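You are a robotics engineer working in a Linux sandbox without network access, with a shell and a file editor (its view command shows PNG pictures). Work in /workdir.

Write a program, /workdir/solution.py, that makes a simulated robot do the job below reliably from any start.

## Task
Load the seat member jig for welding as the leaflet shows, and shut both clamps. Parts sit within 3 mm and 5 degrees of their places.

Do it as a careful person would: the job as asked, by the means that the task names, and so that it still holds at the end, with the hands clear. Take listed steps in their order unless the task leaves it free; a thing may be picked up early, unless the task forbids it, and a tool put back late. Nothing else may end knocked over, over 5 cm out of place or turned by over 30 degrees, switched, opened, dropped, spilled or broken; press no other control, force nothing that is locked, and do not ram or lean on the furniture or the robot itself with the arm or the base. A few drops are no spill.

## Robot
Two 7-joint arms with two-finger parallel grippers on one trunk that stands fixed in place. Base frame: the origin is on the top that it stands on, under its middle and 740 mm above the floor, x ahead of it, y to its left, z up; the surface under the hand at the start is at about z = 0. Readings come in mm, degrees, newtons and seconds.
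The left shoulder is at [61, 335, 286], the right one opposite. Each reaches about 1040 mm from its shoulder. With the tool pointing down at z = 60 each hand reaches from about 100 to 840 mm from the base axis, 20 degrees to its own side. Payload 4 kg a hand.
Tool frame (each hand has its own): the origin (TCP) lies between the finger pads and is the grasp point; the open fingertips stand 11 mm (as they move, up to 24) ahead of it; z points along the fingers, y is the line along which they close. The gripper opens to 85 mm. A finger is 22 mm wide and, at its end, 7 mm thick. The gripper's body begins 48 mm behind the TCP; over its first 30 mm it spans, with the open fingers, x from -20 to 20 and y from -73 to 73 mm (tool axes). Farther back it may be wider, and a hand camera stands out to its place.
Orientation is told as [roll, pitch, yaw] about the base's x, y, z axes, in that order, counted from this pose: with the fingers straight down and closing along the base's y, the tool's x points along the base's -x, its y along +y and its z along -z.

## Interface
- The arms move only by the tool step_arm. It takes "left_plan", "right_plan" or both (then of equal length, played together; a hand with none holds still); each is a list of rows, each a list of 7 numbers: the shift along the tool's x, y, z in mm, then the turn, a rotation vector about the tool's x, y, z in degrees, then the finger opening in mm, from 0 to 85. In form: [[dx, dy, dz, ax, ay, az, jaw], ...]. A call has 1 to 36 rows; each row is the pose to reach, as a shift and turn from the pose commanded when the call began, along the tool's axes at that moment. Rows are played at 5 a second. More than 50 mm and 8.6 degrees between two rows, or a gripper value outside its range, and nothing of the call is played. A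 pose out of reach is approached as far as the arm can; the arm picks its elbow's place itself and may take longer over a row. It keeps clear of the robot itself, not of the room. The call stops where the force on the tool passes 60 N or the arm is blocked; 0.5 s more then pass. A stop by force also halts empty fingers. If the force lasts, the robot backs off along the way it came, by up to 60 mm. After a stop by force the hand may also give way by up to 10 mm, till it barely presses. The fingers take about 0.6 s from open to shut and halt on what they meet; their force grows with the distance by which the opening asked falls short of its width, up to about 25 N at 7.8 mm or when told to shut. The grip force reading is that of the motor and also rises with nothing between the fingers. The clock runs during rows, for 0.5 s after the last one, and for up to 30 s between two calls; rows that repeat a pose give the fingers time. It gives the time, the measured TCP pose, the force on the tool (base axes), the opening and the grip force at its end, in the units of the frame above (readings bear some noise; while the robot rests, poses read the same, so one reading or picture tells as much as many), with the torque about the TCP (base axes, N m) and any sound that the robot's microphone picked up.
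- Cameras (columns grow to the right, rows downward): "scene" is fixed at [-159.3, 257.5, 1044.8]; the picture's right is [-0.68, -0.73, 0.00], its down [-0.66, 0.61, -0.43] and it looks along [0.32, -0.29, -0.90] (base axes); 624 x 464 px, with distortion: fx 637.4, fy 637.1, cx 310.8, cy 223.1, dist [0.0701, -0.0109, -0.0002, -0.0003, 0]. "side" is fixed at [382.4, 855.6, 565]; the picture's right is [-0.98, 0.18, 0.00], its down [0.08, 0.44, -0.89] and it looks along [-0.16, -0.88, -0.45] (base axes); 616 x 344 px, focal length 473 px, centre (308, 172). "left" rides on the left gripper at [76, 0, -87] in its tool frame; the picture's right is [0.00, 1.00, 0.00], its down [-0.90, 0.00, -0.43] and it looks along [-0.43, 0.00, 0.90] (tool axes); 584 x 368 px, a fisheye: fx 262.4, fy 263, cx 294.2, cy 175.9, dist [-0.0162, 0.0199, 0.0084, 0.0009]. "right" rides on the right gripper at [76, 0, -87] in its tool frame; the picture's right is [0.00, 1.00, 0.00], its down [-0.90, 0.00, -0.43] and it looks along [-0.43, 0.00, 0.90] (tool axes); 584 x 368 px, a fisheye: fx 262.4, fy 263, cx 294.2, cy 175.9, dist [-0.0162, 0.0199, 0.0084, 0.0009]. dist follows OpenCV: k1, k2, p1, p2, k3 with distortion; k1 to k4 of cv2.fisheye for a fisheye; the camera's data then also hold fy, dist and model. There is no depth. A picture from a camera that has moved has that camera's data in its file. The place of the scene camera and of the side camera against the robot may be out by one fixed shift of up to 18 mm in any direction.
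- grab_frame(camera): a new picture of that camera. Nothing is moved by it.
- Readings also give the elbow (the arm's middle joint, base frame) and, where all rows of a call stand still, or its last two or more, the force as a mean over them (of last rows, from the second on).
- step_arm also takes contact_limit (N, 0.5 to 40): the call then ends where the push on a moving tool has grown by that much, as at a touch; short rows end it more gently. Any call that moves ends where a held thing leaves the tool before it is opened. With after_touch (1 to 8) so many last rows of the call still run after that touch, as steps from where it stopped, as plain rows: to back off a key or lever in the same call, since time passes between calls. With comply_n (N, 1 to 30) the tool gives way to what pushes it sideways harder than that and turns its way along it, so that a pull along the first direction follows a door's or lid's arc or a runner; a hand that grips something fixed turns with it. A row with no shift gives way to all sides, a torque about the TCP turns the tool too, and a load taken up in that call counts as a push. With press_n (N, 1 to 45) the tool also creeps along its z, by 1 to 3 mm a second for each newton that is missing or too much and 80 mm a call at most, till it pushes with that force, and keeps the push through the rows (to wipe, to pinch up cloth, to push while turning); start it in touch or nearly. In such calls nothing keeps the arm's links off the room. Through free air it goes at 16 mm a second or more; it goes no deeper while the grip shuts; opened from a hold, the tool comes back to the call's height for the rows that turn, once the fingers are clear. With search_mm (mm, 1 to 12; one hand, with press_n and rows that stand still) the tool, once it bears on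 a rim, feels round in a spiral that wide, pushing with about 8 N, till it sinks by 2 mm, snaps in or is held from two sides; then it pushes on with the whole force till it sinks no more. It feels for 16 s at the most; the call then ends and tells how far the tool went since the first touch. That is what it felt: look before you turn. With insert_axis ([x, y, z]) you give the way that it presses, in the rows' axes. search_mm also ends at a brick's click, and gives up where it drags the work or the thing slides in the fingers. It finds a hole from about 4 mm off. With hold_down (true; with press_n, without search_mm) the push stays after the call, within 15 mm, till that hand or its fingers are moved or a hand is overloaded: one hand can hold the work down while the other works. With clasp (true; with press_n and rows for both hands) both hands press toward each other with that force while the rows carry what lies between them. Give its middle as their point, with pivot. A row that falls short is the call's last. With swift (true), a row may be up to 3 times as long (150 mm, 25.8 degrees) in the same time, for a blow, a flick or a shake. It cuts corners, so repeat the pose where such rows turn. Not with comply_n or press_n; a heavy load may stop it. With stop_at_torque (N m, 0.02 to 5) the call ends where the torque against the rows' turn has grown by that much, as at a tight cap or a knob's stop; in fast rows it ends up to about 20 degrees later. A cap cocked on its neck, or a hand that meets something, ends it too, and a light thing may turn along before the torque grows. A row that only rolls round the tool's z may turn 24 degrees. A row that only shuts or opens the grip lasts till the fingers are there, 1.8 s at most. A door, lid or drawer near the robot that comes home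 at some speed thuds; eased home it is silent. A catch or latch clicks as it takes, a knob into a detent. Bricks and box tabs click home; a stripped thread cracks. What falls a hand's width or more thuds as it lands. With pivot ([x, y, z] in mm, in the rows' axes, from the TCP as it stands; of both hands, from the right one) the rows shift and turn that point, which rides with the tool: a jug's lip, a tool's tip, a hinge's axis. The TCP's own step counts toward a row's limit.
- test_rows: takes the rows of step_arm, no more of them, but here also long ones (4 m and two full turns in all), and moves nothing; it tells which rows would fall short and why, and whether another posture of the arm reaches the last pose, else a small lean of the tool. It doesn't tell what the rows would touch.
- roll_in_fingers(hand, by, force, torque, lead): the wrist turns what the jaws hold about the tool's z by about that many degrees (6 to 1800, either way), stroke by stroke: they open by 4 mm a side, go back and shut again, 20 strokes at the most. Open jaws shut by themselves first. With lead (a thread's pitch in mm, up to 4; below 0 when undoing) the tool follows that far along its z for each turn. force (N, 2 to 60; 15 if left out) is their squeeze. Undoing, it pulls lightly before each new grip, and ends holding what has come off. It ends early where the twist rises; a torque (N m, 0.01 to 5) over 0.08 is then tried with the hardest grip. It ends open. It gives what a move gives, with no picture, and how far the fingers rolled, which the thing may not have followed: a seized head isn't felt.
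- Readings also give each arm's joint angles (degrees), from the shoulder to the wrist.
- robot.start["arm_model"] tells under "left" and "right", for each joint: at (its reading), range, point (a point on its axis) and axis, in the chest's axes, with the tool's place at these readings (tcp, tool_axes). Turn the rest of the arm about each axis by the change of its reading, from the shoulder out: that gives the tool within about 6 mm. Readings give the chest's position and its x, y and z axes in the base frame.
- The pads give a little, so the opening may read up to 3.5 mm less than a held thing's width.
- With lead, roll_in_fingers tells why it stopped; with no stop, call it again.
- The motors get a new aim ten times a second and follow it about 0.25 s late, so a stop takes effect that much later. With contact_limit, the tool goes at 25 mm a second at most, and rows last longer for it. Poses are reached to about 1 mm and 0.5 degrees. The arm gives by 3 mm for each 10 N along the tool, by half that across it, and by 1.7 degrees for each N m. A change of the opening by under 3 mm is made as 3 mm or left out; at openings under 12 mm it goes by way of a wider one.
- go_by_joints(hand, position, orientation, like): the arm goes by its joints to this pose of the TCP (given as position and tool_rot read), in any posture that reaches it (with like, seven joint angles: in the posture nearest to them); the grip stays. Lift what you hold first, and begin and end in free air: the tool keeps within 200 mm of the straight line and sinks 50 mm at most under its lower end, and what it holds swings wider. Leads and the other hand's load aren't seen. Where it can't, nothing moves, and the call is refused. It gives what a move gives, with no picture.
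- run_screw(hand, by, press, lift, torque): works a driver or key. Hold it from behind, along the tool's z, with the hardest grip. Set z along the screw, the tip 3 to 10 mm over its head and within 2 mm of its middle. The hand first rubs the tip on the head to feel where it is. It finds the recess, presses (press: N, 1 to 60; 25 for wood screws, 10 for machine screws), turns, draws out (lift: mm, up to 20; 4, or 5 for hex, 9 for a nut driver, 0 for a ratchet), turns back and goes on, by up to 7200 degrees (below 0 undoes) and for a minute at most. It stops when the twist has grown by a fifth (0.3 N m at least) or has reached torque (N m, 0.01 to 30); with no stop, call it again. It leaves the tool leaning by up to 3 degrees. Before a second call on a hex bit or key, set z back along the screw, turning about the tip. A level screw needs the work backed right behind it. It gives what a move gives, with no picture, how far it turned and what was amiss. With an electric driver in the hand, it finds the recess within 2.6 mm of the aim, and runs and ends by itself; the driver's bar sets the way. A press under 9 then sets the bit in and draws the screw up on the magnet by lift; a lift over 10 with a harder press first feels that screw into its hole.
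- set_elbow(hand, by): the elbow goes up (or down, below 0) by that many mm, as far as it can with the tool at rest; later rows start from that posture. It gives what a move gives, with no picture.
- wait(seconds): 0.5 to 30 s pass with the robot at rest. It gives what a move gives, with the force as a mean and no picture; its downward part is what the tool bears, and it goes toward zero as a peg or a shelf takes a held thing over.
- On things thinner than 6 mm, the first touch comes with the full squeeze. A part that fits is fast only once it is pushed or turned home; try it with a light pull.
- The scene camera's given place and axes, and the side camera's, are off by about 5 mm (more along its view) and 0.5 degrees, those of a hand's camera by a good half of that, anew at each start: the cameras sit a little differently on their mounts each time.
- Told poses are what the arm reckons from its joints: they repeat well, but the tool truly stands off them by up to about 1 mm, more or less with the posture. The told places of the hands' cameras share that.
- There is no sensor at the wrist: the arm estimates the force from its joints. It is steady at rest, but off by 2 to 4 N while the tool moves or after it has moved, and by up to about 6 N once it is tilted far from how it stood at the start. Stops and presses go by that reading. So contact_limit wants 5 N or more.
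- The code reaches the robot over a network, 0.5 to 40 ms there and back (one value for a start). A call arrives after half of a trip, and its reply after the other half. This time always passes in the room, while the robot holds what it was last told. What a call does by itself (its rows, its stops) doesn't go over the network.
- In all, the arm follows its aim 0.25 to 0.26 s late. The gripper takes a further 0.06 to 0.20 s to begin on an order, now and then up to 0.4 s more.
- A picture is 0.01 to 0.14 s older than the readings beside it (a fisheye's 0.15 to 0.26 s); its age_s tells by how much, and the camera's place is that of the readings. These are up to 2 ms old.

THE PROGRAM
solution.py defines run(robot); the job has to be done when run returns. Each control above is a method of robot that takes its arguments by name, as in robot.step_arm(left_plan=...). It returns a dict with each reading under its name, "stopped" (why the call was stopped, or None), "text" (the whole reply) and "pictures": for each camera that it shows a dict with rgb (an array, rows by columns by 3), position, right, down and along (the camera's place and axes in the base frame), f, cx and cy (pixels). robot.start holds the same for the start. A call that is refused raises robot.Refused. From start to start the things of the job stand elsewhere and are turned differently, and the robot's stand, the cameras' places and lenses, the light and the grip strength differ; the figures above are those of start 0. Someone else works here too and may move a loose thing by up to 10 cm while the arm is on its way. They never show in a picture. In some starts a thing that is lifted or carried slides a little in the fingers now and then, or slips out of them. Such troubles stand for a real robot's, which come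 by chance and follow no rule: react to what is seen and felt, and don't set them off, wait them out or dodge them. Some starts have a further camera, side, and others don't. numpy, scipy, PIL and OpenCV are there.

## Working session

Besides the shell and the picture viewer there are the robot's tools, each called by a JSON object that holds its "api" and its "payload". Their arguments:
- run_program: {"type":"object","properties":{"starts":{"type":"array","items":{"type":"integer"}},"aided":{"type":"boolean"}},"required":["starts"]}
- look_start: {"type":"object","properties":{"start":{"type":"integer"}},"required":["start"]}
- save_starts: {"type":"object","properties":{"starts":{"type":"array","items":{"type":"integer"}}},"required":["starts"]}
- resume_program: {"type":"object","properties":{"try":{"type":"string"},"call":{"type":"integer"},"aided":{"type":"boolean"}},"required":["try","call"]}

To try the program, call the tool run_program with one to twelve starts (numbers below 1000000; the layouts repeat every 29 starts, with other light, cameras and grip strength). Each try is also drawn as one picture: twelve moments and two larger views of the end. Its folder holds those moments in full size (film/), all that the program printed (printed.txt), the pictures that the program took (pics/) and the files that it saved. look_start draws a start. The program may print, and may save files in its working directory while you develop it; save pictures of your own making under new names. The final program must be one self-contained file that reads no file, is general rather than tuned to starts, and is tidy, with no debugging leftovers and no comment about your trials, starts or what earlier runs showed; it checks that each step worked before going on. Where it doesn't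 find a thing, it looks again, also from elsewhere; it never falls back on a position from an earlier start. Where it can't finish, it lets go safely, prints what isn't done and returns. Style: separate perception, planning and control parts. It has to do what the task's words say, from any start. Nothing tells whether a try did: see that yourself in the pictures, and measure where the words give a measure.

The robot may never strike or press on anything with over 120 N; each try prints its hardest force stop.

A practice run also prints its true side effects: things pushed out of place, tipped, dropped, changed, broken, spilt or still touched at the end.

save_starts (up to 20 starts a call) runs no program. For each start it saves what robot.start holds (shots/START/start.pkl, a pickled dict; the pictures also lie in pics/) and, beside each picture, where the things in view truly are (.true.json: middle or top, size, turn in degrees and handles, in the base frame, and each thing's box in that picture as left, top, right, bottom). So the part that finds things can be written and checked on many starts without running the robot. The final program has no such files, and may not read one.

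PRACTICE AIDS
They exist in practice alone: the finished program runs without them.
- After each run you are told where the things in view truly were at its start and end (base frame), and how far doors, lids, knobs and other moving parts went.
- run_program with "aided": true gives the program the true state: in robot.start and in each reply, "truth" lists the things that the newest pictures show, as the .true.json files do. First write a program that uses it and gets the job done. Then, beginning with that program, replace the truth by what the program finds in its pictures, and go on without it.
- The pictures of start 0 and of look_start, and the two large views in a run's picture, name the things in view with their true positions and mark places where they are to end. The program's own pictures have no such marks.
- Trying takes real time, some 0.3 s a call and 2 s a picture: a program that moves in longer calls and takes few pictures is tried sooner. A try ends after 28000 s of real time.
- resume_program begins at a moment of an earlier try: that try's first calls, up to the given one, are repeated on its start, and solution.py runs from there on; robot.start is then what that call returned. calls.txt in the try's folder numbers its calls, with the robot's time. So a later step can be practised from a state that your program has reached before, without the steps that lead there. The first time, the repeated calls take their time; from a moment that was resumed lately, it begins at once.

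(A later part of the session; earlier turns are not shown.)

```bash
cd /workdir; cat dev/e_job.py
```

```text
# =============================================================================
# The job
# =============================================================================

# Places in the jig's frame that are looked at, to see the table all round it.
SURVEY = ((-270, 20), (-270, -180), (0, -200), (220, -180), (220, 10))
SAFE_HEIGHT = 340.0
TOUCH = 12.0
LET_FALL = 10.0
LEVER_SHUT = 4.0


class Job:
    def __init__(self, robot):
        self.body = Body(robot)
        self.scene = Scene()
        self.arm = self.body.arms[HANDS[0]]
        self.parked, self.calibrated = set(), set()
        self.failed_picks = []
        self.trouble_spot = None

    # ----- getting about

    @property
    def other(self):
        return next(arm for arm in self.body.arms.values() if arm is not self.arm)

    def go(self, tool):
        """Take a clear route to a pose; tells whether the hand got there."""
        arm = self.arm
        opening = arm.opening if arm.load is None else arm.load.width
        ways = routes(arm.reach, self.scene.space(), arm.stance, arm.reach.stance(tool), opening, arm.load)
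        for route in itertools.islice(ways, 3):
            if arm.would_reach(route):
                return arm.travel(route)
        return False

    def rise(self, height):
        """Go straight up by so much, if the way is clear."""
        arm = self.arm
        risen = shifted(arm.aim, height * UP)
        if height > 0 and self.scene.space().hand_clearance(between(arm.aim, risen, 20)[1:], arm.opening) > 0:
            arm.line_to(risen, 20)

    def untangle(self):
        """Bring an arm that has wound itself up back to its usual posture, high above everything."""
        arm = self.arm
        if arm.is_tangled:
            azimuth = np.clip(heading(arm.aim[:3, 3] - arm.reach.shoulder), -50, 50)
            if not self.go(arm.reach.lookout(azimuth)):
                self.rise(SAFE_HEIGHT + 40 - arm.aim[2, 3])
            if arm.aim[2, 3] > SAFE_HEIGHT:
                arm.untangle(azimuth)

    def use(self, hand):
        """Get the other arm out of the way, and work with this one from now on."""
        for other in set(HANDS) - self.parked - {hand}:
            self.arm = self.body.arms[other]
            self.untangle()
            if not any(map(self.go, self.arm.reach.parkings())):
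                raise Setback(f"the {other} arm can't get out of the way")
            self.parked.add(other)
        self.parked.discard(hand)
        self.arm = self.body.arms[hand]
        self.untangle()
        return self.arm

    def nearest_hand(self, point):
        return min(HANDS, key=lambda hand: np.linalg.norm((self.body.arms[hand].reach.shoulder - point)[:2]))

    # ----- looking

    def look(self):
        self.arm.settle()
        return self.body.view(self.arm.hand)

    def look_at(self, point, distance, facing=None, avoid=()):
        """Bring the hand's camera to where it sees a point; None if it can't get there."""
        tools = viewpoints(self.arm.reach, self.scene.space(), point, distance, self.arm.stance, facing, avoid)
        for tool in itertools.islice(tools, 12):
            if self.go(tool):
                self.arm.raise_elbow()
                return self.look()
        return None

    def look_round(self, point, distance, count, views=(), facing=None):
        """These views, and so many more of a point from other sides."""
        views = list(views)
        wanted = len(views) + count
        for hand in sorted(HANDS, key=lambda hand: hand != self.arm.hand):
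            while len(views) < wanted:
                self.use(hand)
                self.calibrate()
                view = self.look_at(point, distance, facing, [view.eye for view in views])
                if view is None:
                    break
                views.append(view)
        return views

    def calibrate(self):
        """Show the jig to the hand's camera from three sides, to learn how the camera sits."""
        arm = self.arm
        if arm.hand in self.calibrated:
            return []
        self.calibrated.add(arm.hand)
        tools = calibration_ring(arm.reach, self.scene.jig, arm.stance)
        views = [self.look() for tool in tools if self.go(tool)]
        self.scene.refine_jig(views, (8, 5, 4, 3, 2, 2))
        return views

    def find_jig(self):
        """Spot the jig, from other places too, and measure it from above; returns the hands' views if it did."""
        views = [self.body.view(camera) for camera in ("scene", *HANDS)]
        for arm in self.body.arms.values():
            if arm.aim[2, 3] < SAFE_HEIGHT:
                arm.line_to(shifted(arm.aim, (SAFE_HEIGHT - arm.aim[2, 3]) * UP))
        for hand, azimuth in itertools.product(HANDS, (0, -35, 35, 0)):
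            rough = spot_jig(views)
            if rough is not None:
                self.use(self.nearest_hand(rough[:3, 3]))
                view = self.look_at(rough[:3, 3], 410, heading(rough[:3, 1]), [view.eye for view in views[3:]])
                if view is not None:
                    views.append(view)
                    if self.scene.find_jig(view):
                        return [view for view in views if view.camera in HANDS]
            if self.go(self.use(hand).reach.lookout(azimuth)):
                views += [self.look(), self.body.view("scene")]
        return []

    def survey(self, views=()):
        """These views and more of the table all round the jig; they also show where the room is free."""
        views = list(views)
        points = [transform(self.scene.jig, (*place, 0)) for place in SURVEY]
        for hand in HANDS:
            mine = [point for point in points if self.nearest_hand(point) == hand]
            if mine:
                self.use(hand)
                found = list(filter(None, (self.look_at(point, 410, heading(self.scene.jig[:3, 1])) for point in mine)))
                if hand not in self.calibrated:
                    self.scene.refine_jig(found, (8, 6, 4, 3, 2, 2))
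                for view in found:
                    self.scene.room.carve(view)
                views += found + self.calibrate()
        for view in views:
            self.scene.room.carve(view)
        return views

    def sightings(self, kind):
        """Look round the last trouble, at the whole table and along the jig; gives each time the views and finds."""
        scene, spots = self.scene, [transform(self.scene.jig, (x, -20, 0)) for x in (-50, 50, -150, 150)]
        if self.trouble_spot is not None:
            spot = self.trouble_spot * (1, 1, 0)
            views = self.look_round(spot, 300, 2)
            yield views, scene.on_table(views, kind, spot, 220)
            views = self.look_round(spot + 25 * UP, 210, 3, views)
            yield views, find_fallen(views, kind, spot, 70, scene.known())
        views = self.survey()
        yield views, scene.on_table(views, kind, scene.table_middle, TABLE_SPREAD)
        for spot in spots:
            views = self.look_round(spot + 25 * UP, 220, 4)
            yield views, find_fallen(views, kind, spot, 70, scene.known())

    def search(self, kind):
        """Find the lacking parts of a kind; a find counts once closer looks bear it out."""
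        scene = self.scene
        for seat in scene.open_seats(kind):
            middle = transform(scene.jig @ seat.place, kind.shape.middle)
            if self.trouble_spot is not None and np.linalg.norm((self.trouble_spot - middle)[:2]) < 30:
                scene.note_seat(seat, self.look_round(middle, 140 + kind.shape.radius / 2, 3))
        if scene.lacking(kind) <= 0:
            return
        for views, finds in self.sightings(kind):
            for find in finds:
                if scene.lacking(kind) > 0:
                    earlier = best_views(views, find.middle, scene.known(), 2)
                    closer = self.look_round(find.middle, 180 + kind.shape.radius / 2, 3, earlier)[len(earlier):]
                    scene.confirm_find(find, earlier, closer)
            if scene.lacking(kind) <= 0:
                return

    # ----- moving parts

    def approach(self, part, goals, entry, skews):
        """Bring a hand over a part, ready to take it to one of the goals; returns its transfer, or None."""
        space, plans = self.scene.space(part), []
        for arm in self.body.arms.values():
            options = transfers(arm.reach, space, part, goals, entry, arm.wound, skews)
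            first = next(options, None)
            if first:
                extra = 2 * (arm.hand in self.parked) + 4 * (arm.hand not in self.calibrated)
                plans.append((first[0] + extra, arm.hand, itertools.chain([first], options)))
        for _, hand, options in sorted(plans):
            arm = self.use(hand)
            self.calibrate()
            tried, barred = [], list(self.failed_picks)
            fresh = (transfer for _, transfer in options if not any(map(transfer.resembles, tried))
                     and not any(is_alike(transfer.pick, pick) for pick in barred))
            for transfer in itertools.islice(fresh, 12):
                tried.append(transfer)
                hover, above = arm.reach.stance(transfer.hover), arm.reach.stance(transfer.above)
                pick, lifted = (np.r_[tool[:3, 3], hover[3:]] for tool in (transfer.pick, transfer.lifted))
                coming = next(routes(arm.reach, self.scene.space(), arm.stance, hover, transfer.gap), None)
                if coming is None or not arm.would_reach(np.vstack([coming, pick])):
                    barred.append(transfer.pick)
                    continue
                carrying = next(routes(arm.reach, space, lifted, above, transfer.load.width, transfer.load), None)
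                place = np.r_[transfer.place[:3, 3], above[3:]]
                if carrying is not None and arm.would_reach(np.vstack([coming, pick, carrying, place])):
                    arm.opening = transfer.gap
                    self.failed_picks.append(transfer.pick)
                    if arm.travel(coming):
                        return transfer
        return None

    def claim(self, part):
        """From above a part that is about to be moved, check that it is still there; returns by how much it is off."""
        frame = confirm_part(self.look(), part, self.scene.known(part))
        self.scene.loose.remove(part)
        self.trouble_spot = part.middle
        if frame is None:
            raise Setback(f"the {part.kind.name} is no longer where it was")
        return frame @ inverse(part.frame)

    def take(self, part, transfer):
        """From above a part, grip it and lift it."""
        arm, load, change, known = self.arm, transfer.load, self.claim(part), self.scene.known()
        arm.line_to(change @ transfer.hover, 10)
        gripped = not arm.line_to(change @ transfer.pick, 5, contact_limit=10)
        if gripped:
            arm.set_jaws(0)
            is_square = arm.spans(load.width, load.width)
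            frame = fit_gripped(self.look(), part.kind, change @ transfer.pick @ load.held, known,
                                is_square and not transfer.skew)
            gripped = frame is not None and arm.spans(load.width, load.width + 20 * (transfer.skew != 0))
        if not gripped:
            arm.set_jaws(transfer.gap)
            arm.line_to(change @ transfer.hover, 10)
            raise Setback(f"the fingers didn't get hold of the {part.kind.name}")
        arm.load = replace(load, held=inverse(arm.tool) @ frame, width=load.width if is_square else arm.width)
        if arm.line_to(shifted(arm.aim, 5 * UP), 4) or arm.line_to(change @ transfer.lifted, 12):
            raise Setback(f"lifting the {part.kind.name} was stopped")
        self.failed_picks.pop()

    def check_load(self):
        """See how the part sits in the fingers now; returns its pose."""
        arm, load = self.arm, self.arm.load
        held = fit_held(self.look(), load.kind, load.held, self.scene.known())
        if not arm.is_holding:
            raise Setback(f"the {load.kind.name} has left the fingers")
        arm.load = replace(load, held=held)
        return arm.tool @ held

    def lower(self, goal, entry):
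        """Lower the held part on to its goal, easing it past a rim that it meets; tells whether it is there."""
        arm = self.arm
        over_goal = lambda height: shifted(goal, height * UP) @ inverse(arm.load.held)
        height = lambda: (arm.tool @ arm.load.held - goal)[2, 3]
        if not arm.line_to(over_goal(entry + 5), 5, contact_limit=TOUCH):
            arm.line_to(over_goal(-1.5), 3, contact_limit=TOUCH)
        if not entry:
            return height() < LET_FALL + 3
        if height() > 3 and not is_on_pins(self.check_load(), goal):
            arm.rub(goal)
            arm.line_to(shifted(arm.aim, -(height() + 1.5) * UP), 3, contact_limit=TOUCH)
        return is_on_pins(self.check_load(), goal)

    def deliver(self, goal, entry):
        """Carry the held part to a goal, which it enters from entry mm above, and let go."""
        arm, kind = self.arm, self.arm.load.kind
        height = entry + arm.load.margin + 2
        if not self.go(shifted(goal, height * UP) @ inverse(arm.load.held)):
            raise Setback(f"there is no way for the {kind.name}")
        for _ in range(3):
            self.check_load()
            if placing_clearance(self.scene.space(), arm.load, goal if entry else shifted(goal, LET_FALL * UP), entry) < -3:
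                raise Setback(f"the {kind.name} has shifted too far in the fingers")
            if self.lower(goal, entry):
                arm.set_jaws(release_opening(arm.load))
                arm.load, self.trouble_spot = None, goal[:3, 3]
                arm.line_to(withdrawn(arm.aim, entry), 10)
                return
            arm.line_to(shifted(arm.aim, (height - (arm.tool @ arm.load.held - goal)[2, 3]) * UP), 8)
        raise Setback(f"the {kind.name} doesn't go down to its place")

    def set_down(self):
        """Put the held part on a free patch of the table; just above it, where the fingers would touch first."""
        arm, space = self.arm, self.scene.space()
        frame, load = self.check_load(), arm.load
        spots = free_spots(space, [arm.reach], self.scene.jig, load.kind, frame[:3, 3])[:8]
        for lie, gap, spot in itertools.product(load.kind.lies, (3.0, LET_FALL), spots):
            goals = [shifted(goal, gap * UP) for goal in parking_goals(load.kind, lie, spot)]
            options = sorted(placings(arm.reach, space, load, goals, 0),
                             key=lambda option: option[0] + abs(option[1] - arm.wound) / 100)
            for _, _, goal in options[:2]:
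                if self.go(shifted(goal, (load.margin + 2) * UP) @ inverse(load.held)):
                    return self.deliver(shifted(goal, -gap * UP), 0)
        height = 2 * load.kind.shape.radius + 60
        for spot, yaw in itertools.product(spots, (0, 90, -90, 180)):
            if self.go(tool_pose(spot + height * UP, (0, 0, arm.stance[5] + yaw))):
                return self.put_down_here()
        raise Setback(f"there is no room to put the {load.kind.name} down")

    def put_down_here(self):
        """Lower the held part till something touches, and let go."""
        arm = self.arm
        arm.line_to(shifted(arm.aim, -arm.aim[2, 3] * UP), 5, contact_limit=8)
        arm.set_jaws(release_opening(arm.load) + 10)
        arm.load, self.trouble_spot = None, arm.aim[:3, 3]
        arm.line_to(shifted(arm.aim, 80 * UP), 10)

    def move(self, part, goals, entry, skews=SQUARE):
        """Take a part to one of the goals; tells whether a hand could."""
        transfer = self.approach(part, goals, entry, skews)
        if transfer is not None:
            self.take(part, transfer)
            self.deliver(transfer.goal, entry)
        return transfer is not None

    def rearrange(self, part):
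        """Move a part to where it lies better for its way to the jig; tells whether that could be done."""
        reaches = [arm.reach for arm in self.body.arms.values()]
        options = halts(reaches, self.scene.space(part), self.scene.jig, part)
        return any(self.move(part, goals, 0, ASKEW) for goals in options)

    def turn_over(self, part):
        """Pass a part that lies on its back from hand to hand, and on to its seat; tells whether a hand could take it."""
        if part.frame[2, 2] > -0.5:
            return False
        for hand in set(HANDS) - self.calibrated:
            self.use(hand)
            self.calibrate()
        aloft = shifted(part.frame, self.scene.jig[:3, 3] - part.middle + 200 * UP)
        transfer = self.approach(part, [aloft], 0, SQUARE)
        if transfer is not None:
            self.take(part, transfer)
            self.hand_over()
            arm, seat = self.arm, self.scene.open_seats(part.kind)[0]
            goals = part.kind.twins(self.scene.jig @ seat.place)
            ways = sorted(placings(arm.reach, self.scene.space(), arm.load, goals, seat.entry), key=lambda way: way[0])
            if ways:
                self.deliver(ways[0][2], seat.entry)
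            else:
                self.set_down()
        return transfer is not None

    def lean_in(self, tool):
        """Bring the hand from its own side to a pose between the arms; tells whether it got there."""
        arm, path = self.arm, way_in(self.arm.reach, tool)
        if not self.go(tools_along(path)[0]) or not arm.would_reach(path):
            return False
        if arm.follow(path[:2], 25) or arm.line_to(tool, 5, contact_limit=10):
            arm.lean_out()
            return False
        return True

    def hand_over(self):
        """Have the other hand take the held part from its far side; the first one lets go once it is gripped."""
        giver, taker, kind = self.arm, self.other, self.arm.load.kind
        if not any(map(self.lean_in, meetings(giver.reach, taker.reach, giver.load))):
            raise Setback(f"the hands can't meet to turn the {kind.name} over")
        frame, self.arm = self.check_load(), taker
        self.parked.clear()
        for _, load, tool in takeovers(taker.reach, free_holds(giver.load), frame)[:6]:
            taker.opening = load.width + FINGER_SLACK
            if self.lean_in(tool):
                taker.set_jaws(0)
                if taker.spans(load.width, load.width):
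                    giver.set_jaws(giver.load.width + FINGER_SLACK)
                    giver.load, taker.load = None, load
                    giver.lean_out()
                    taker.lean_out()
                    self.use(taker.hand)
                    return
                taker.set_jaws(load.width + FINGER_SLACK)
                taker.lean_out()
        giver.lean_out()
        raise Setback(f"the other hand didn't get hold of the {kind.name}")

    def shove(self, part):
        """Push a part that the fingers can't get round to where it has more room; tells whether a hand could."""
        for hand in sorted(HANDS, key=lambda hand: hand != self.nearest_hand(part.middle)):
            options = shoves(self.body.arms[hand].reach, self.scene.space(part), part)
            fresh = (ends for ends in options if not any(is_alike(ends[0], pick) for pick in self.failed_picks))
            for first, last in itertools.islice(fresh, 6):
                arm = self.use(hand)
                self.calibrate()
                arm.set_jaws(0)
                self.failed_picks.append(first)
                if self.go(shifted(first, HOVER * UP)):
                    change = self.claim(part)
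                    arm.line_to(change @ shifted(first, HOVER * UP), 10)
                    if not arm.line_to(change @ first, 5, contact_limit=10):
                        arm.line_to(change @ last, 3, contact_limit=12)
                        arm.line_to(shifted(arm.aim, 3 * unit((first - last)[:3, 3])), 3)
                    arm.line_to(shifted(arm.aim, HOVER * UP), 10)
                    return True
        return False

    def look_again(self, part):
        """Learn more of the room round a part that no hand can get at, and have it found anew."""
        for view in self.look_round(part.middle, 300, 3):
            self.scene.room.carve(view)
        self.scene.loose.remove(part)
        self.trouble_spot = part.middle

    def recover(self):
        """After a setback: put down what is still held, and get the hand clear."""
        arm = self.arm if self.other.load is None else self.use(self.other.hand)
        if arm.is_holding:
            self.set_down()
        elif arm.load is not None:
            self.trouble_spot = transform(arm.tool @ arm.load.held, arm.load.kind.shape.middle)
            arm.load = None
            self.rise(40)

    # ----- the leaflet's steps

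    def take_stock(self):
        """Find the jig and the parts round it; tells whether the jig was found."""
        views = self.find_jig()
        if views:
            self.scene.find_laid_out(self.survey(views))
        return bool(views)

    def load(self, seat):
        """Bring a part to its seat, or else nearer to it; tells whether it is seen to sit there."""
        scene = self.scene
        self.recover()
        for kind in (*KINDS, seat.kind):
            if scene.lacking(kind) > 0:
                self.search(kind)
        if seat in scene.seated:
            return True
        parts = scene.next_parts(seat.kind)
        if not parts:
            raise Impasse(f"{seat.name} is nowhere to be seen")
        if any(self.move(part, seat.kind.twins(scene.jig @ seat.place), seat.entry) for part in parts):
            return scene.note_seat(seat, [self.look()])
        remedies = ((self.rearrange, parts), (self.turn_over, parts), (self.rearrange, scene.neighbours(parts)),
                    (self.shove, parts))
        if not any(remedy(part) for remedy, chosen in remedies for part in chosen):
            self.look_again(parts[0])
        return False

    def square_up(self, seat):
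        """Turn a part on its pin till it stands square, by shutting the fingers on it and turning them."""
        transfer = self.approach(self.scene.seated[seat], [self.scene.jig @ seat.place], seat.entry, SQUARE)
        if transfer is not None:
            arm = self.arm
            if not arm.line_to(transfer.pick, 5, contact_limit=10):
                arm.set_jaws(0)
                arm.line_to(transfer.place, 3)
                arm.set_jaws(release_opening(transfer.load))
            arm.line_to(withdrawn(arm.aim, seat.entry), 10)
            self.scene.note_seat(seat, [self.look()])

    def inspect(self):
        """Look at the nuts once more and square up one that has turned; tells whether they were seen."""
        scene = self.scene
        nuts = transform(scene.jig, ((PIN_X[1] + PIN_X[2]) / 2, 0, CHANNEL_FLOOR))
        views = self.look_round(nuts, 170, 2, facing=heading(scene.jig[:3, 1]))
        for seat in (seat for seat in SEATS if seat.kind is NUT):
            scene.note_seat(seat, views)
            for _ in range(2):
                if separation(scene.seated[seat].frame, scene.jig @ seat.place)[1] > 3:
                    self.square_up(seat)
        return bool(views)

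    def swing(self, clamp):
        """Grip a clamp's handle and swing it till it clicks shut."""
        start, plans = self.scene.clamps[clamp], []
        for arm in self.body.arms.values():
            options = strokes(arm.reach, self.scene.space(clamp), self.scene.mount(clamp), start)
            first = next(options, None)
            if first:
                plans.append((first[0] + 2 * (arm.hand in self.parked), arm.hand, itertools.chain([first], options)))
        for _, hand, options in sorted(plans):
            arm = self.use(hand)
            self.calibrate()
            arm.opening = HANDLE_GAP
            for _, stroke in itertools.islice(options, 6):
                if self.go(stroke.hover(start)) and arm.would_reach(stroke.path(arm.reach, start, 0)):
                    return self.pull(clamp, stroke)
        raise Setback(f"no hand reaches the {clamp} clamp")

    def pull(self, clamp, stroke):
        arm, angle = self.arm, stroke.start
        if not arm.line_to(stroke.tool(angle), 5, contact_limit=10):
            arm.set_jaws(0)
            for goal in (goal for goal in (35, 25, 18, 12, 6, 0, -5) if goal < stroke.start):
                stopped = arm.follow(stroke.path(arm.reach, angle, goal), 5, contact_limit=40)
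                angle = goal
                if stopped not in (None, FELL_SHORT) or self.body.heard("click"):
                    break
            arm.set_jaws(HANDLE_GAP)
        self.scene.clamps[clamp] = max(angle, LEVER_SHUT)
        arm.line_to(backed_off(arm.aim, HOVER), 10)

    def check_clamp(self, clamp):
        """Look at a clamp's lever; tells whether it is shut."""
        mount = self.scene.mount(clamp)
        views = self.look_round(mount[:3, 3] + 20 * UP, 220, 1, facing=heading(mount[:3, 1]))
        if views:
            self.scene.clamps[clamp] = lever_angle(views, mount, self.scene.known(clamp))
        return bool(views) and self.scene.clamps[clamp] < LEVER_SHUT

    def shut(self, clamp):
        """Swing a clamp's handle; tells whether the clamp is seen to be shut."""
        self.swing(clamp)
        return self.check_clamp(clamp)

    def do(self):
        insist("finding the jig", 2, self.take_stock)
        for seat in SEATS:
            insist(f"loading {seat.name}", 12, self.load, seat)
        insist("checking the parts", 3, self.inspect)
        for clamp in CLAMP_SIDES:
            insist(f"shutting the {clamp} clamp", 4, self.shut, clamp)

    def let_go(self):
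        """Leave nothing in the hand: a part that finds no better place is lowered where it is."""
        for step in (self.recover, self.put_down_here):
            try:
                if self.arm.is_holding or self.other.is_holding:
                    step()
            except Setback as setback:
                print(setback)

    def undone(self):
        return ([f"loading {seat.name}" for seat in SEATS if seat not in self.scene.seated]
                + [f"shutting the {clamp} clamp" for clamp, angle in self.scene.clamps.items() if angle >= LEVER_SHUT])


def insist(what, tries, step, *arguments):
    """Repeat a step, after a setback too, till it tells that it has worked."""
    for _ in range(tries):
        try:
            if step(*arguments):
                return
        except Setback as setback:
            print(setback)
    raise Impasse(f"{what} didn't work out")


def run(robot):
    job = Job(robot)
    try:
        job.do()
    except Exception as trouble:
        print(trouble)
        job.let_go()
    print("Not done: " + ", ".join(job.undone()) if job.undone() else "The jig is loaded and both clamps are shut.")
```

```bash
cd /workdir; cat dev/a_models.py dev/b1_views.py
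```

```text
"""Load the seat member jig as its leaflet shows, and shut both clamps.

The leaflet's steps: the channel over the four pins, a weld nut on each white
pin, the angle bracket on the pin by the red clamp with its upright toward the
middle, the bridge bracket on the pin by the yellow clamp, both clamps shut.

The file has five parts: shapes, perception, planning, control and the job.
Lengths are in mm and angles in degrees; a pose is a 4 x 4 matrix.
"""
import heapq
import itertools
from dataclasses import dataclass, replace
from functools import lru_cache

import cv2
import numpy as np
from scipy import ndimage
from scipy.sparse import csgraph
from scipy.spatial.transform import Rotation

HANDS = ("left", "right")


# =============================================================================
# Shapes: poses, and models of the jig, the parts and the gripper
# =============================================================================

UP = np.array([0.0, 0.0, 1.0])
FINGERS_DOWN = np.diag([-1.0, 1.0, -1.0, 1.0])


def pose(position=(0, 0, 0), rpy=(0, 0, 0)):
    result = np.eye(4)
    result[:3, :3] = Rotation.from_euler("xyz", rpy, degrees=True).as_matrix()
    result[:3, 3] = position
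    return result


def tool_pose(position, rpy):
    """The pose of a tool whose orientation is given as the robot tells it."""
    return pose(position, rpy) @ FINGERS_DOWN


def tool_rpy(tool):
    return Rotation.from_matrix((tool @ FINGERS_DOWN)[:3, :3]).as_euler("xyz", degrees=True)


def twist(values):
    """A pose from a shift and a rotation vector."""
    result = np.eye(4)
    result[:3, :3] = Rotation.from_rotvec(values[3:], degrees=True).as_matrix()
    result[:3, 3] = values[:3]
    return result


def twist_of(frame):
    return np.r_[frame[:3, 3], Rotation.from_matrix(frame[:3, :3]).as_rotvec(degrees=True)]


def inverse(frame):
    result = np.eye(4)
    result[:3, :3] = frame[:3, :3].T
    result[:3, 3] = -frame[:3, :3].T @ frame[:3, 3]
    return result


def shifted(frame, shift):
    result = frame.copy()
    result[:3, 3] += shift
    return result


def transform(frame, points):
    return np.asarray(points, float) @ frame[:3, :3].T + frame[:3, 3]


def separation(first, second):
    """The distance and the angle between two poses."""
    step = twist_of(inverse(first) @ second)
    return np.linalg.norm(step[:3]), np.linalg.norm(step[3:])


def unit(vectors):
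    return vectors / (np.linalg.norm(vectors, axis=-1, keepdims=True) + 1e-9)


def wrap(angle):
    return (angle + 180) % 360 - 180


def heading(vector):
    return np.degrees(np.arctan2(vector[1], vector[0]))


def direction(angle):
    return np.array([np.cos(np.radians(angle)), np.sin(np.radians(angle)), 0.0])


class Solid:
    """A convex body between two parallel polygons with equally many corners."""

    def __init__(self, corners):
        self.corners = corners = np.asarray(corners, float)
        n = len(corners) // 2
        faces = [(i, (i + 1) % n, i + n) for i in range(n)]
        faces += [(k, k + n // 3, k + 2 * n // 3) for k in (0, n)]
        a, b, c = corners[np.array(faces).T]
        normals = unit(np.cross(b - a, c - a))
        self.normals = normals * np.sign(np.sum((a - corners.mean(0)) * normals, 1))[:, None]
        self.offsets = np.sum(self.normals * a, 1)
        self.edges = [edge for i in range(n) for edge in (
            (i, (i + 1) % n, i, n), (i + n, (i + 1) % n + n, i, n + 1), (i, i + n, i, (i - 1) % n))]
        self.low, self.high = corners.min(0), corners.max(0)

    def moved(self, frame):
        return Solid(transform(frame, self.corners))

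    def distance(self, points):
        """A lower bound of the distance to the body; below 0 inside it."""
        return (points @ self.normals.T - self.offsets).max(1)

    def ray_entry(self, eye, points):
        """How far toward each point a ray from the eye enters the body, as a fraction."""
        rate = (points - eye) @ self.normals.T
        crossing = (self.offsets - self.normals @ eye) / np.where(rate == 0, 1e-9, rate)
        entry = np.where(rate < 0, crossing, -np.inf).max(1)
        leave = np.where(rate < 0, np.inf, crossing).min(1)
        return np.where((entry < leave) & (leave > 0), entry, np.inf)

    def edge_points(self, spacing):
        return np.vstack([np.linspace(a, b, int(np.linalg.norm(b - a) / spacing) + 2)
                          for a, b in (self.corners[list(edge[:2])] for edge in self.edges)])


def prism(polygon, axis, start, end):
    polygon = np.asarray(polygon, float)
    return Solid(np.vstack([np.insert(polygon, axis, level, 1) for level in (start, end)]))


def rectangle(x0, x1, y0, y1):
    return np.array([(x0, y0), (x1, y0), (x1, y1), (x0, y1)], float)


def box(x0, x1, y0, y1, z0, z1):
    return prism(rectangle(x0, x1, y0, y1), 2, z0, z1)


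def circle(x, radius, corners=16):
    angles = (np.arange(corners) + 0.5) * 2 * np.pi / corners
    return np.c_[x + radius * np.cos(angles), radius * np.sin(angles)]


def at_height(polygon, z):
    return np.insert(polygon, 2, z, 1)


class Shape:
    """Solids, and the rims of holes or labels on their faces, sampled along their edges.

    To an eye within creases_within of it, the edges between two visible faces count as outline too.
    """

    def __init__(self, solids, rims=(), spacing=3.0, creases_within=0.0):
        self.solids, self.creases_within = solids, creases_within
        edges = [(*solid.corners[[a, b]], *solid.normals[[f, g]], False)
                 for solid in solids for a, b, f, g in solid.edges]
        for rim, normal in rims:
            edges += [(a, b, normal, normal, True) for a, b in zip(rim, np.roll(rim, -1, 0))]
        samples = []
        for a, b, first, second, is_rim in edges:
            count = max(1, int(np.linalg.norm(b - a) / spacing))
            samples += [np.r_[a + (b - a) * (k + 0.5) / count, unit(b - a), first, second, is_rim]
                        for k in range(count)]
        samples = np.array(samples)
        self.points, self.tangents, self.first_face, self.second_face = np.split(samples[:, :12], 4, 1)
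        self.is_rim = samples[:, 12] > 0
        self.corners = np.vstack([solid.corners for solid in solids])
        self.starts = np.cumsum([len(solid.corners) for solid in solids])[:-1]
        self.low, self.high = self.corners.min(0), self.corners.max(0)
        self.middle, self.radius = (self.low + self.high) / 2, np.linalg.norm(self.high - self.low) / 2
        across = 0.3 * (self.first_face - self.second_face)
        self.is_crease = np.minimum(self.distance(self.points + across), self.distance(self.points - across)) > 0

    def ray_entry(self, eye, points):
        return np.min([solid.ray_entry(eye, points) for solid in self.solids], 0)

    def distance(self, points, within=25.0):
        """The distance from each point to the shape, where that is small."""
        result = np.full(len(points), within)
        close = np.flatnonzero(np.all((points > self.low - within) & (points < self.high + within), 1))
        for solid in self.solids:
            near = close[np.all((points[close] > solid.low - within) & (points[close] < solid.high + within), 1)]
            if len(near):
                result[near] = np.minimum(result[near], solid.distance(points[near]))
        return result

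    def outline(self, eye):
        """The samples that an eye sees as an outline or a rim."""
        sight = eye - self.points
        first, second = np.sum(sight * self.first_face, 1) > 0, np.sum(sight * self.second_face, 1) > 0
        if np.linalg.norm(eye - self.middle) < self.creases_within:
            chosen = np.flatnonzero((first | second) & (self.is_crease | self.is_rim))
            beside = self.points[chosen] + 0.1 * (self.first_face[chosen] + self.second_face[chosen])
            return chosen[self.ray_entry(eye, beside) > 1]
        chosen = np.flatnonzero(np.where(self.is_rim, first, first != second))
        outward = unit(np.cross(self.tangents[chosen], sight[chosen]))
        faces = self.first_face[chosen] + self.second_face[chosen]
        outward *= np.sign(np.sum(outward * faces, 1))[:, None]
        beside = self.points[chosen] + np.where(self.is_rim[chosen, None], 0.1 * faces, 0.4 * outward)
        behind = np.where(self.is_rim[chosen], 0.0, 3.0) / np.linalg.norm(sight[chosen], axis=1)
        return chosen[self.ray_entry(eye, beside) > 1 + behind]


def holes(centres, radii, bottom, top):
    """Both rims of each hole through a level face."""
    return [(at_height(circle(x, radius), z), side * UP)
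            for x, radius in zip(centres, radii) for z, side in ((bottom, -1), (top, 1))]


# The jig's frame lies under its middle: x runs from the red clamp to the yellow one.
PLATE_TOP, REST_TOP, SHEET = 16.0, 36.0, 2.7
PIN_X = (-94.0, -36.0, 2.0, 72.0)
PIN_TOP = (63.0, 58.0, 58.0, 81.0)
PIN_TAPER = 8.0
PIVOT_X, PIVOT_Z = 172.0, 66.0
CLAMP_OPEN = 95.0
CLAMP_SIDES = {"red": -1, "yellow": 1}
HANDLE_START, HANDLE_END, HANDLE_RADIUS = 36.0, 94.0, 9.2
LABEL = rectangle(-75.3, 75.3, -60.3, -41.7)


def clamp_mount(side):
    """The frame of a clamp's pivot in the jig's frame; its x points away from the middle."""
    return pose((side * PIVOT_X, 0, PIVOT_Z), (0, 0, 0 if side > 0 else 180))


def build_jig():
    solids = [box(-204.7, 204.7, -64.8, 64.8, 0, PLATE_TOP)]
    solids += [box(x - 10.7, x + 10.7, -23.8, 23.8, PLATE_TOP - 1, REST_TOP) for x in (-116, -17, 110)]
    solids += [prism(circle(x, 9), 2, PLATE_TOP, 34) for x in (PIN_X[0], PIN_X[3])]
    for x, top in zip(PIN_X, PIN_TOP):
        solids.append(prism(circle(x, 5), 2, PLATE_TOP, top - PIN_TAPER))
        solids.append(Solid(np.vstack([at_height(circle(x, 5), top - PIN_TAPER), at_height(circle(x, 1.5), top)])))
    for side in CLAMP_SIDES.values():
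        solids.append(box(side * 150.6, side * 195.7, -21.7, 21.7, PLATE_TOP, 38))
        solids.append(prism([(-20, -28), (20, -28), (8, 8.5), (-8, 8.5)], 1, -9, 9).moved(clamp_mount(side)))
    return Shape(solids, [(at_height(LABEL, PLATE_TOP), UP)], spacing=4.0)


JIG = build_jig()

# A clamp's lever, shut, about its pivot: handle, stem, arm, pad and the pad's screw.
LEVER = Shape([prism(circle(0, HANDLE_RADIUS, 8), 2, HANDLE_START, HANDLE_END),
               box(-7, 7, -4, 4, 0, HANDLE_START), box(-64, 6, -5.6, 5.6, -6, 6),
               prism(circle(-56, 6.5, 8), 2, -25, -15), prism(circle(-56, 3, 8), 2, -15, 16)])


@dataclass(frozen=True)
class Grip:
    """Two opposite faces by which a part can be held: their axis, and the box between them."""
    axis: int
    low: tuple
    high: tuple
    penalty: float = 0.0

    @property
    def width(self):
        return self.high[self.axis] - self.low[self.axis]


@dataclass(frozen=True, eq=False)
class Kind:
    """A kind of part. It looks the same after a turn by period.

    lies lists how it can rest, and tumbles how it can be stood so that it tips over to upright.
    """
    name: str
    shape: Shape
    period: int
    grips: tuple
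    lies: tuple
    tumbles: tuple = ()
    golden: bool = False

    def resting(self, lie, x, y, yaw, level=0.0):
        """Its pose when it rests in this way with its middle over (x, y)."""
        turned = pose(rpy=(0, 0, yaw)) @ pose(rpy=lie)
        middle = transform(turned, self.shape.middle)
        return shifted(turned, (x - middle[0], y - middle[1], level - transform(turned, self.shape.corners)[:, 2].min()))

    def height(self, lie):
        """How high its middle is when it rests in this way."""
        return transform(self.resting(lie, 0, 0, 0), self.shape.middle)[2]

    def twins(self, frame):
        return [frame @ pose(rpy=(0, 0, turn)) for turn in range(0, 360, self.period)]


UPRIGHT = (0, 0, 0)
CLOSE_BY = 210.0

CHANNEL = Kind(
    "channel",
    Shape([box(-130.3, 130.3, -29, 29, 0, SHEET)]
          + [box(-130.3, 130.3, side * (29 - SHEET), side * 29, 0, 15.7) for side in (-1, 1)],
          holes(PIN_X, (5.4, 6.25, 6.25, 5.4), 0, SHEET), 3.0, CLOSE_BY),
    360, tuple(Grip(1, (x - 20, -29, 0), (x + 20, 29, 16), abs(x) / 8) for x in (0, -20, 20)),
    (UPRIGHT, (180, 0, 0), (90, 0, 0), (-90, 0, 0)))

NUT = Kind(
    "weld nut",
    Shape([box(-9.5, 9.5, -9.5, 9.5, 0, 9)], holes((0,), (5.4,), 0, 9), 1.5, np.inf),
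    90, tuple(Grip(axis, (-9.5, -9.5, 0), (9.5, 9.5, 9)) for axis in range(3)),
    (UPRIGHT, (90, 0, 0)))

ANGLE_HOLE = 4.1
ANGLE = Kind(
    "angle bracket",
    Shape([box(-29, 29, -25.4, 25.4, 0, SHEET),
           prism([(-25.4, 0), (25.4, 0), (25.4, 23.2), (11.6, 41.6), (-11.6, 41.6), (-25.4, 23.2)], 0, 29 - SHEET, 29)],
          holes((ANGLE_HOLE,), (5.5,), 0, SHEET), 2.0, CLOSE_BY),
    360, (Grip(0, (29 - SHEET, -20, 17), (29, 20, 42)), Grip(1, (8, -25.5, 0), (40, 25.5, 23))),
    (UPRIGHT, (0, 90, 0), (90, 0, 0), (-90, 0, 0), (0, -144.5, 0)), ((0, 40, 0), (0, -50, 0)))

BRIDGE = Kind(
    "bridge bracket",
    Shape([box(-23.9, 23.9, -25.5, 25.5, 22, 24.5)]
          + [box(side * 21.4, side * 23.9, -25.5, 25.5, 0, 24.5) for side in (-1, 1)]
          + [box(side * 21.4, side * 48.2, -25.5, 25.5, 0, 2.5) for side in (-1, 1)],
          holes((0,), (5.4,), 22, 24.5), 2.0, CLOSE_BY),
    180, (Grip(0, (-24, -25, 3), (24, 25, 25)), Grip(1, (-24, -25.5, 0), (24, 25.5, 25))),
    (UPRIGHT, (180, 0, 0), (90, 0, 0)), ((0, 60, 0), (0, -60, 0)), golden=True)

KINDS = (CHANNEL, BRIDGE, ANGLE, NUT)
CHANNEL_FLOOR = REST_TOP + SHEET


@dataclass(frozen=True, eq=False)
class Seat:
    """A part's place in the jig's frame, and how far above it the part is clear of its pins."""
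    name: str
    kind: Kind
    place: np.ndarray
    entry: float


SEATS = (
    Seat("the channel", CHANNEL, pose((0, 0, REST_TOP)), PIN_TOP[3] - REST_TOP),
    Seat("the first weld nut", NUT, pose((PIN_X[1], 0, CHANNEL_FLOOR)), PIN_TOP[1] - CHANNEL_FLOOR),
    Seat("the second weld nut", NUT, pose((PIN_X[2], 0, CHANNEL_FLOOR)), PIN_TOP[2] - CHANNEL_FLOOR),
    Seat("the angle bracket", ANGLE, pose((PIN_X[0] - ANGLE_HOLE, 0, CHANNEL_FLOOR)), PIN_TOP[0] - CHANNEL_FLOOR),
    Seat("the bridge bracket", BRIDGE, pose((PIN_X[3], 0, CHANNEL_FLOOR)), PIN_TOP[3] - CHANNEL_FLOOR - 22))


# The robot's trunk: its foot, and the mast that leans back from it with the head on top.
TRUNK_FOOT = [prism(circle(0, 48), 2, 0, 60), box(-45, 40, -36, 36, 60, 90), box(-125, 72, -27, 27, 85, 120)]
TRUNK = Shape(TRUNK_FOOT + [Solid(np.vstack([at_height(circle(0, 24, 8), 115), at_height(circle(-160, 24, 8), 740)])),
                            box(-190, -40, -80, 80, 730, 880)], spacing=50.0)

JAW_OPEN = 85.0
HAND_EYE = (76.0, 0.0, -87.0)
PAD_HALF_WIDTH, PAD_LENGTH = 11.0, 37.5


def fingertip_reach(opening):
    """How far the fingertips stand ahead of the TCP; they swing forward as they shut."""
    return float(np.interp(opening, (0, 20, 32, 45, 60, 72, 85), (24.0, 24.2, 23.6, 22.1, 19.2, 15.7, 10.9)))


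@lru_cache(maxsize=None)
def gripper_solids(opening):
    """The gripper in the tool's frame, as pairs of a solid and the clearance that it should keep."""
    tip, inner = fingertip_reach(opening), opening / 2
    elbow_y, elbow_z = np.interp(opening, (0, 45, 85), (62, 67, 70)), np.interp(opening, (0, 45, 85), (-60, -73, -86))
    solids = [(box(-20, 20, -42, 42, -102, -48), 4.0), (box(-54, -30, -20, 20, -122, -81), 6.0),
              (box(62, 102, -18, 18, -118, -80), 6.0), (box(30, 84, -48, 48, -175, -145), 8.0),
              (prism(circle(0, 45, 8), 2, -310, -100), 8.0)]
    for side in (-1, 1):
        link = np.array([(inner + 2, tip - 39), (inner + 14, tip - 38), (inner + 31, tip - 44),
                         (elbow_y, elbow_z), (38, -95), (min(inner + 2, 15), -75)])
        solids += [(box(-11, 11, side * inner, side * (inner + 7.5), tip - PAD_LENGTH, tip), 1.0),
                   (box(-8, 8, side * (inner + 7), side * (inner + 12.5), tip - 39, tip - 9), 0.5),
                   (prism(link * (side, 1), 0, -18, 18), 3.0)]
    return solids


@lru_cache(maxsize=None)
def gripper_shape(opening):
    return Shape([solid for solid, _ in gripper_solids(opening)], spacing=50.0)


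# =============================================================================
# Perception: pictures, fitting shapes to their edges, finding things
# =============================================================================

class View:
    """One picture, with its camera's geometry. mounts holds each camera's correction."""

    def __init__(self, camera, picture, mounts, tool=None, opening=JAW_OPEN):
        self.camera, self.mounts, self.tool = camera, mounts, tool
        self.gripper = None if tool is None else gripper_shape(round(opening))
        self.rgb = np.asarray(picture["rgb"], np.float32)
        self.lens = {key: picture.get(key) for key in ("f", "fy", "cx", "cy", "dist", "model")}
        self.told = np.eye(4)
        axes = np.column_stack([picture["right"], picture["down"], picture["along"]])
        self.told[:3, :3] = Rotation.from_matrix(axes).as_matrix()
        self.told[:3, 3] = picture["position"]
        self.tones = np.sqrt(self.rgb * 255 + 800)
        self.usable = self._usable_pixels()
        self.bare = self._bare_table()

    @property
    def frame(self):
        return self.told @ twist(self.mounts.get(self.camera, np.zeros(6)))

    @property
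    def eye(self):
        return self.frame[:3, 3]

    def project(self, points):
        """Pixel coordinates of points in the base frame; far outside for what is out of sight."""
        x, y, z = np.moveaxis(transform(inverse(self.frame), points), -1, 0)
        lens, k = self.lens, self.lens["dist"]
        if lens["model"] == "fisheye":
            radius = np.hypot(x, y) + 1e-9
            angle = np.minimum(np.arctan2(radius, z), 1.5)
            scale = angle * np.polyval([k[3], k[2], k[1], k[0], 1], angle ** 2) / radius
            a, b = x * scale, y * scale
        else:
            depth = np.maximum(z, np.hypot(x, y) / 1.5 + 1e-9)
            a, b = x / depth, y / depth
            if k is not None:
                r2 = a * a + b * b
                scale = np.polyval([k[4], k[1], k[0], 1], r2)
                a, b = (a * scale + 2 * k[2] * a * b + k[3] * (r2 + 2 * a * a),
                        b * scale + k[2] * (r2 + 2 * b * b) + 2 * k[3] * a * b)
        return np.stack([lens["f"] * a + lens["cx"], (lens["fy"] or lens["f"]) * b + lens["cy"]], -1)

    def pixel_size(self, point):
        """How many mm one pixel spans at this point."""
        return np.linalg.norm(point - self.eye) / self.lens["f"]

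    def sees(self, points):
        return sample(self.usable, self.project(points)) > 0.5

    def _usable_pixels(self):
        """1 inside the lens's circle and beside the hand's own fingers."""
        usable = np.zeros(self.rgb.shape[:2], np.uint8)
        usable[2:-2, 2:-2] = 1
        if self.lens["model"] == "fisheye":
            rows, columns = np.indices(usable.shape)
            usable[np.hypot(columns - self.lens["cx"], rows - self.lens["cy"]) > 1.06 * self.lens["f"]] = 0
        if self.gripper is not None:
            margin = 2 if self.camera in self.mounts else 20
            for solid in self.gripper.solids:
                if solid.high[2] > -50:
                    pixels = self.project(transform(self.tool, solid.edge_points(10)))
                    hull = cv2.convexHull(np.round(pixels).astype(np.int32))
                    cv2.fillConvexPoly(usable, hull, 0)
                    cv2.polylines(usable, [hull], True, 0, 2 * margin)
        return usable.astype(np.float32)

    def _bare_table(self):
        """From 0 on things to 1 on the bare green table top; metal that mirrors it is darker."""
        logs = np.log(cv2.GaussianBlur(self.rgb, (0, 0), 0.6) + 20)
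        red, green, blue = np.moveaxis(logs, -1, 0)
        greenness = np.minimum(green - red, green - blue + 0.15)
        like_table = (greenness > 0.15) & (green - blue < 0.33) & (green - blue > 0.05) & (self.usable > 0)
        if like_table.sum() < 500:
            return np.zeros_like(self.usable)
        by_colour = (greenness - np.median(greenness[like_table]) + 0.16) / 0.14
        by_brightness = (green - np.median(green[like_table]) + 0.5) / 0.2
        return np.clip(np.minimum(by_colour, by_brightness) + 0.5, 0, 1).astype(np.float32)


def sample(image, pixels, smooth=cv2.INTER_LINEAR):
    """The image's values at these pixel coordinates; 0 outside of it."""
    flat = np.reshape(pixels, (-1, 2)).astype(np.float32)
    padded = np.pad(flat, ((0, 512 - len(flat) % 512), (0, 0))).reshape(-1, 512, 2)
    values = cv2.remap(image, padded, None, smooth)
    return values.reshape(-1, *image.shape[2:])[:len(flat)].reshape(*np.shape(pixels)[:-1], *image.shape[2:])


def level_grid(corner, size, step, z=0.0):
    """Points of a level grid; its first index runs along y and its second along x."""
    x, y = np.meshgrid(corner[0] + step * np.arange(size[0]), corner[1] + step * np.arange(size[1]))
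    return np.stack([x, y, np.full_like(x, z, float)], -1)


@dataclass
class Edges:
    """A shape's outline in one view, and the picture's edges that were found beside it."""
    view: View
    points: np.ndarray
    normals: np.ndarray
    found: np.ndarray
    weights: np.ndarray
    is_rim: np.ndarray

    def misses(self, frame):
        return np.sum((self.found - self.view.project(transform(frame, self.points))) * self.normals, 1)

    def hits(self, frame):
        """From 0 to 1, how well each point lies on its edge; blur may make a dark hole look smaller."""
        misses = self.misses(frame)
        if self.is_rim.any():
            misses -= self.is_rim * np.clip(np.median(misses[self.is_rim]), -1.2, 0)
        slack = np.hypot(1.0, np.where(self.is_rim, 0.8, 0.45) / self.view.pixel_size(frame[:3, 3]))
        return self.weights * np.exp(-(misses / slack) ** 2)


def is_unhidden(eye, points, hiders):
    """For each point, whether none of these pairs of shape and pose stands between it and the eye."""
    before, unhidden = points + 2 * unit(eye - points), np.ones(len(points), bool)
    for shape, frame in hiders:
        unhidden &= shape.ray_entry(transform(inverse(frame), eye), transform(inverse(frame), before)) > 1
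    return unhidden


def find_edges(view, shape, frame, reach, hiders=()):
    """Look for the picture's edges up to reach pixels beside the shape's outline."""
    eye = view.eye
    chosen = shape.outline(transform(inverse(frame), eye))
    points = transform(frame, shape.points[chosen])
    visible = view.sees(points) & is_unhidden(eye, points, hiders)
    chosen, points = chosen[visible], points[visible]
    pixels = view.project(points)
    along = unit(view.project(points + 0.5 * shape.tangents[chosen] @ frame[:3, :3].T) - pixels)
    normals = np.c_[-along[:, 1], along[:, 0]]
    steps = np.arange(-reach - 1, reach + 1.01, 0.25)
    lines = pixels[:, None] + normals[:, None] * steps[:, None]
    profile = np.mean([sample(view.tones, lines + k * along[:, None], cv2.INTER_CUBIC) for k in (-1, 0, 1)], 0)
    contrast = np.linalg.norm(profile[:, 6:] - profile[:, :-6], axis=2)
    before, here, after, steps = contrast[:, :-2], contrast[:, 1:-1], contrast[:, 2:], steps[4:-4]
    merit = np.where((here > before) & (here >= after), here * np.exp(-(steps / reach) ** 2), 0)
    best = np.arange(len(merit)), merit.argmax(1)
    bend = np.minimum(before[best] - 2 * here[best] + after[best], -1e-6)
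    offsets = steps[best[1]] + np.clip(0.125 * (before[best] - after[best]) / bend, -0.25, 0.25)
    weights = np.where(merit[best] > 0, np.clip((here[best] - 4) / 8, 0, 1), 0)
    return Edges(view, shape.points[chosen], normals, pixels + normals * offsets[:, None], weights,
                 shape.is_rim[chosen])


def twist_rates(edges, frame, about):
    """How fast each outline point crosses its edge as the shape shifts and turns in the frame about."""
    points = transform(frame, edges.points)
    pixels = edges.view.project(points)
    rates = np.column_stack([np.sum((edges.view.project(points + 0.1 * axis) - pixels) * edges.normals, 1) / 0.1
                             for axis in about[:3, :3].T])
    return np.hstack([rates, np.radians(np.cross(transform(inverse(about), points), rates))])


ON_TABLE = np.array([20.0, 20.0, 1e-3, 1e-3, 1e-3, 20.0])
MOUNT_DOUBT = np.array([4.0, 4.0, 4.0, 0.35, 0.35, 0.35])
EDGE_DOUBT = 2.0


def fit_shape(views, shape, frame, reaches, doubt=ON_TABLE, axes=None, hiders=(), calibrate=()):
    """Move the shape till its outline lies on the pictures' edges.

    doubt tells how far it may shift along and turn about the frame axes (by default
    the base's axes at its middle). The mounts of the cameras named in calibrate are
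    fitted along with it.
    """
    axes = pose(transform(frame, shape.middle)) if axes is None else axes
    mounts = views[0].mounts
    placed = lambda values: axes @ twist(values[:6]) @ inverse(axes) @ frame
    values = np.concatenate([np.zeros(6)] + [mounts.get(camera, np.zeros(6)) for camera in calibrate])
    stiffness = (EDGE_DOUBT / np.concatenate([doubt] + [MOUNT_DOUBT] * len(calibrate))) ** 2
    for reach in reaches:
        now, blocks = placed(values), []
        for view in views:
            edges = find_edges(view, shape, now, reach, hiders)
            rates = np.zeros((len(edges.points), len(values)))
            rates[:, :6] = twist_rates(edges, now, axes)
            if view.camera in calibrate:
                first = 6 + 6 * calibrate.index(view.camera)
                rates[:, first:first + 6] = -twist_rates(edges, now, view.frame)
            blocks.append((rates, edges.misses(now), edges.weights))
        rates, misses, weights = (np.concatenate(column) for column in zip(*blocks))
        step = np.zeros(len(values))
        for spread in reach * np.array([1.0, 0.6, 0.4, 0.3, 0.25, 0.25]):
            robust = weights / (1 + ((misses - rates @ step) / spread) ** 2)
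            step = np.linalg.solve(rates.T @ (rates * robust[:, None]) + np.diag(stiffness),
                                   rates.T @ (robust * misses) - stiffness * values)
        values = values + step
        for index, camera in enumerate(calibrate):
            mounts[camera] = values[6 + 6 * index:12 + 6 * index]
    return placed(values)


def edge_support(views, shape, frame, hiders=()):
    """The share of the shape's visible outline and rims that lies on edges; the worse of the two counts more."""
    found = [find_edges(view, shape, frame, 2.5, hiders) for view in views]
    hits = np.concatenate([edges.hits(frame) for edges in found])
    is_rim = np.concatenate([edges.is_rim for edges in found])
    if len(hits) < 12:
        return 0.0
    shares = [hits[group].mean() for group in (is_rim, ~is_rim) if group.sum() >= 6]
    return float(0.6 * min(shares) + 0.4 * np.mean(shares))


def spot_jig(views):
    """The jig's rough pose, from its blue plate and its yellow label and blocks; None if unseen."""
    step, corner, half = 5.0, (-300.0, -1000.0), 45
    grid = level_grid(corner, (280, 400), step, PLATE_TOP)
    blue, yellow, weight = (np.zeros(grid.shape[:2], np.float32) for _ in range(3))
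    for view in views:
        pixels = view.project(grid)
        red_, green_, blue_ = np.moveaxis(np.log(sample(view.rgb, pixels) + 20), -1, 0)
        seen = sample(view.usable, pixels)
        blue += seen * ((blue_ - red_ > 0.3) & (blue_ - green_ > 0.15))
        yellow += seen * ((red_ - blue_ > 0.6) & (green_ - blue_ > 0.45))
        weight += seen
    blue, yellow = blue / np.maximum(weight, 1), yellow / np.maximum(weight, 1)
    best = (0.0, None)
    around = level_grid((-half * step,) * 2, (2 * half + 1,) * 2, step)
    for yaw in range(0, 360, 3):
        x, y, _ = np.moveaxis(transform(pose(rpy=(0, 0, -yaw)), around), -1, 0)
        plate, rim = (abs(x) < 205) & (abs(y) < 65), (abs(x) < 220) & (abs(y) < 80)
        label = (abs(x) < 75) & (abs(y + 51) < 9)
        blocks = (abs(abs(x) - PIVOT_X) < 23) & (abs(y) < 22)
        mean = lambda mask: (mask / mask.sum()).astype(np.float32)
        score = (cv2.filter2D(blue, -1, mean(plate & ~label & ~blocks) - mean(rim & ~plate))
                 + cv2.filter2D(yellow, -1, 0.5 * mean(label) + 0.3 * mean(blocks) - 0.8 * mean(plate)))
        if score.max() > best[0]:
            x, y, _ = grid[np.unravel_index(score.argmax(), score.shape)]
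            best = (score.max(), pose((x, y, 0), (0, 0, yaw)))
    return best[1] if best[0] > 0.4 else None
```

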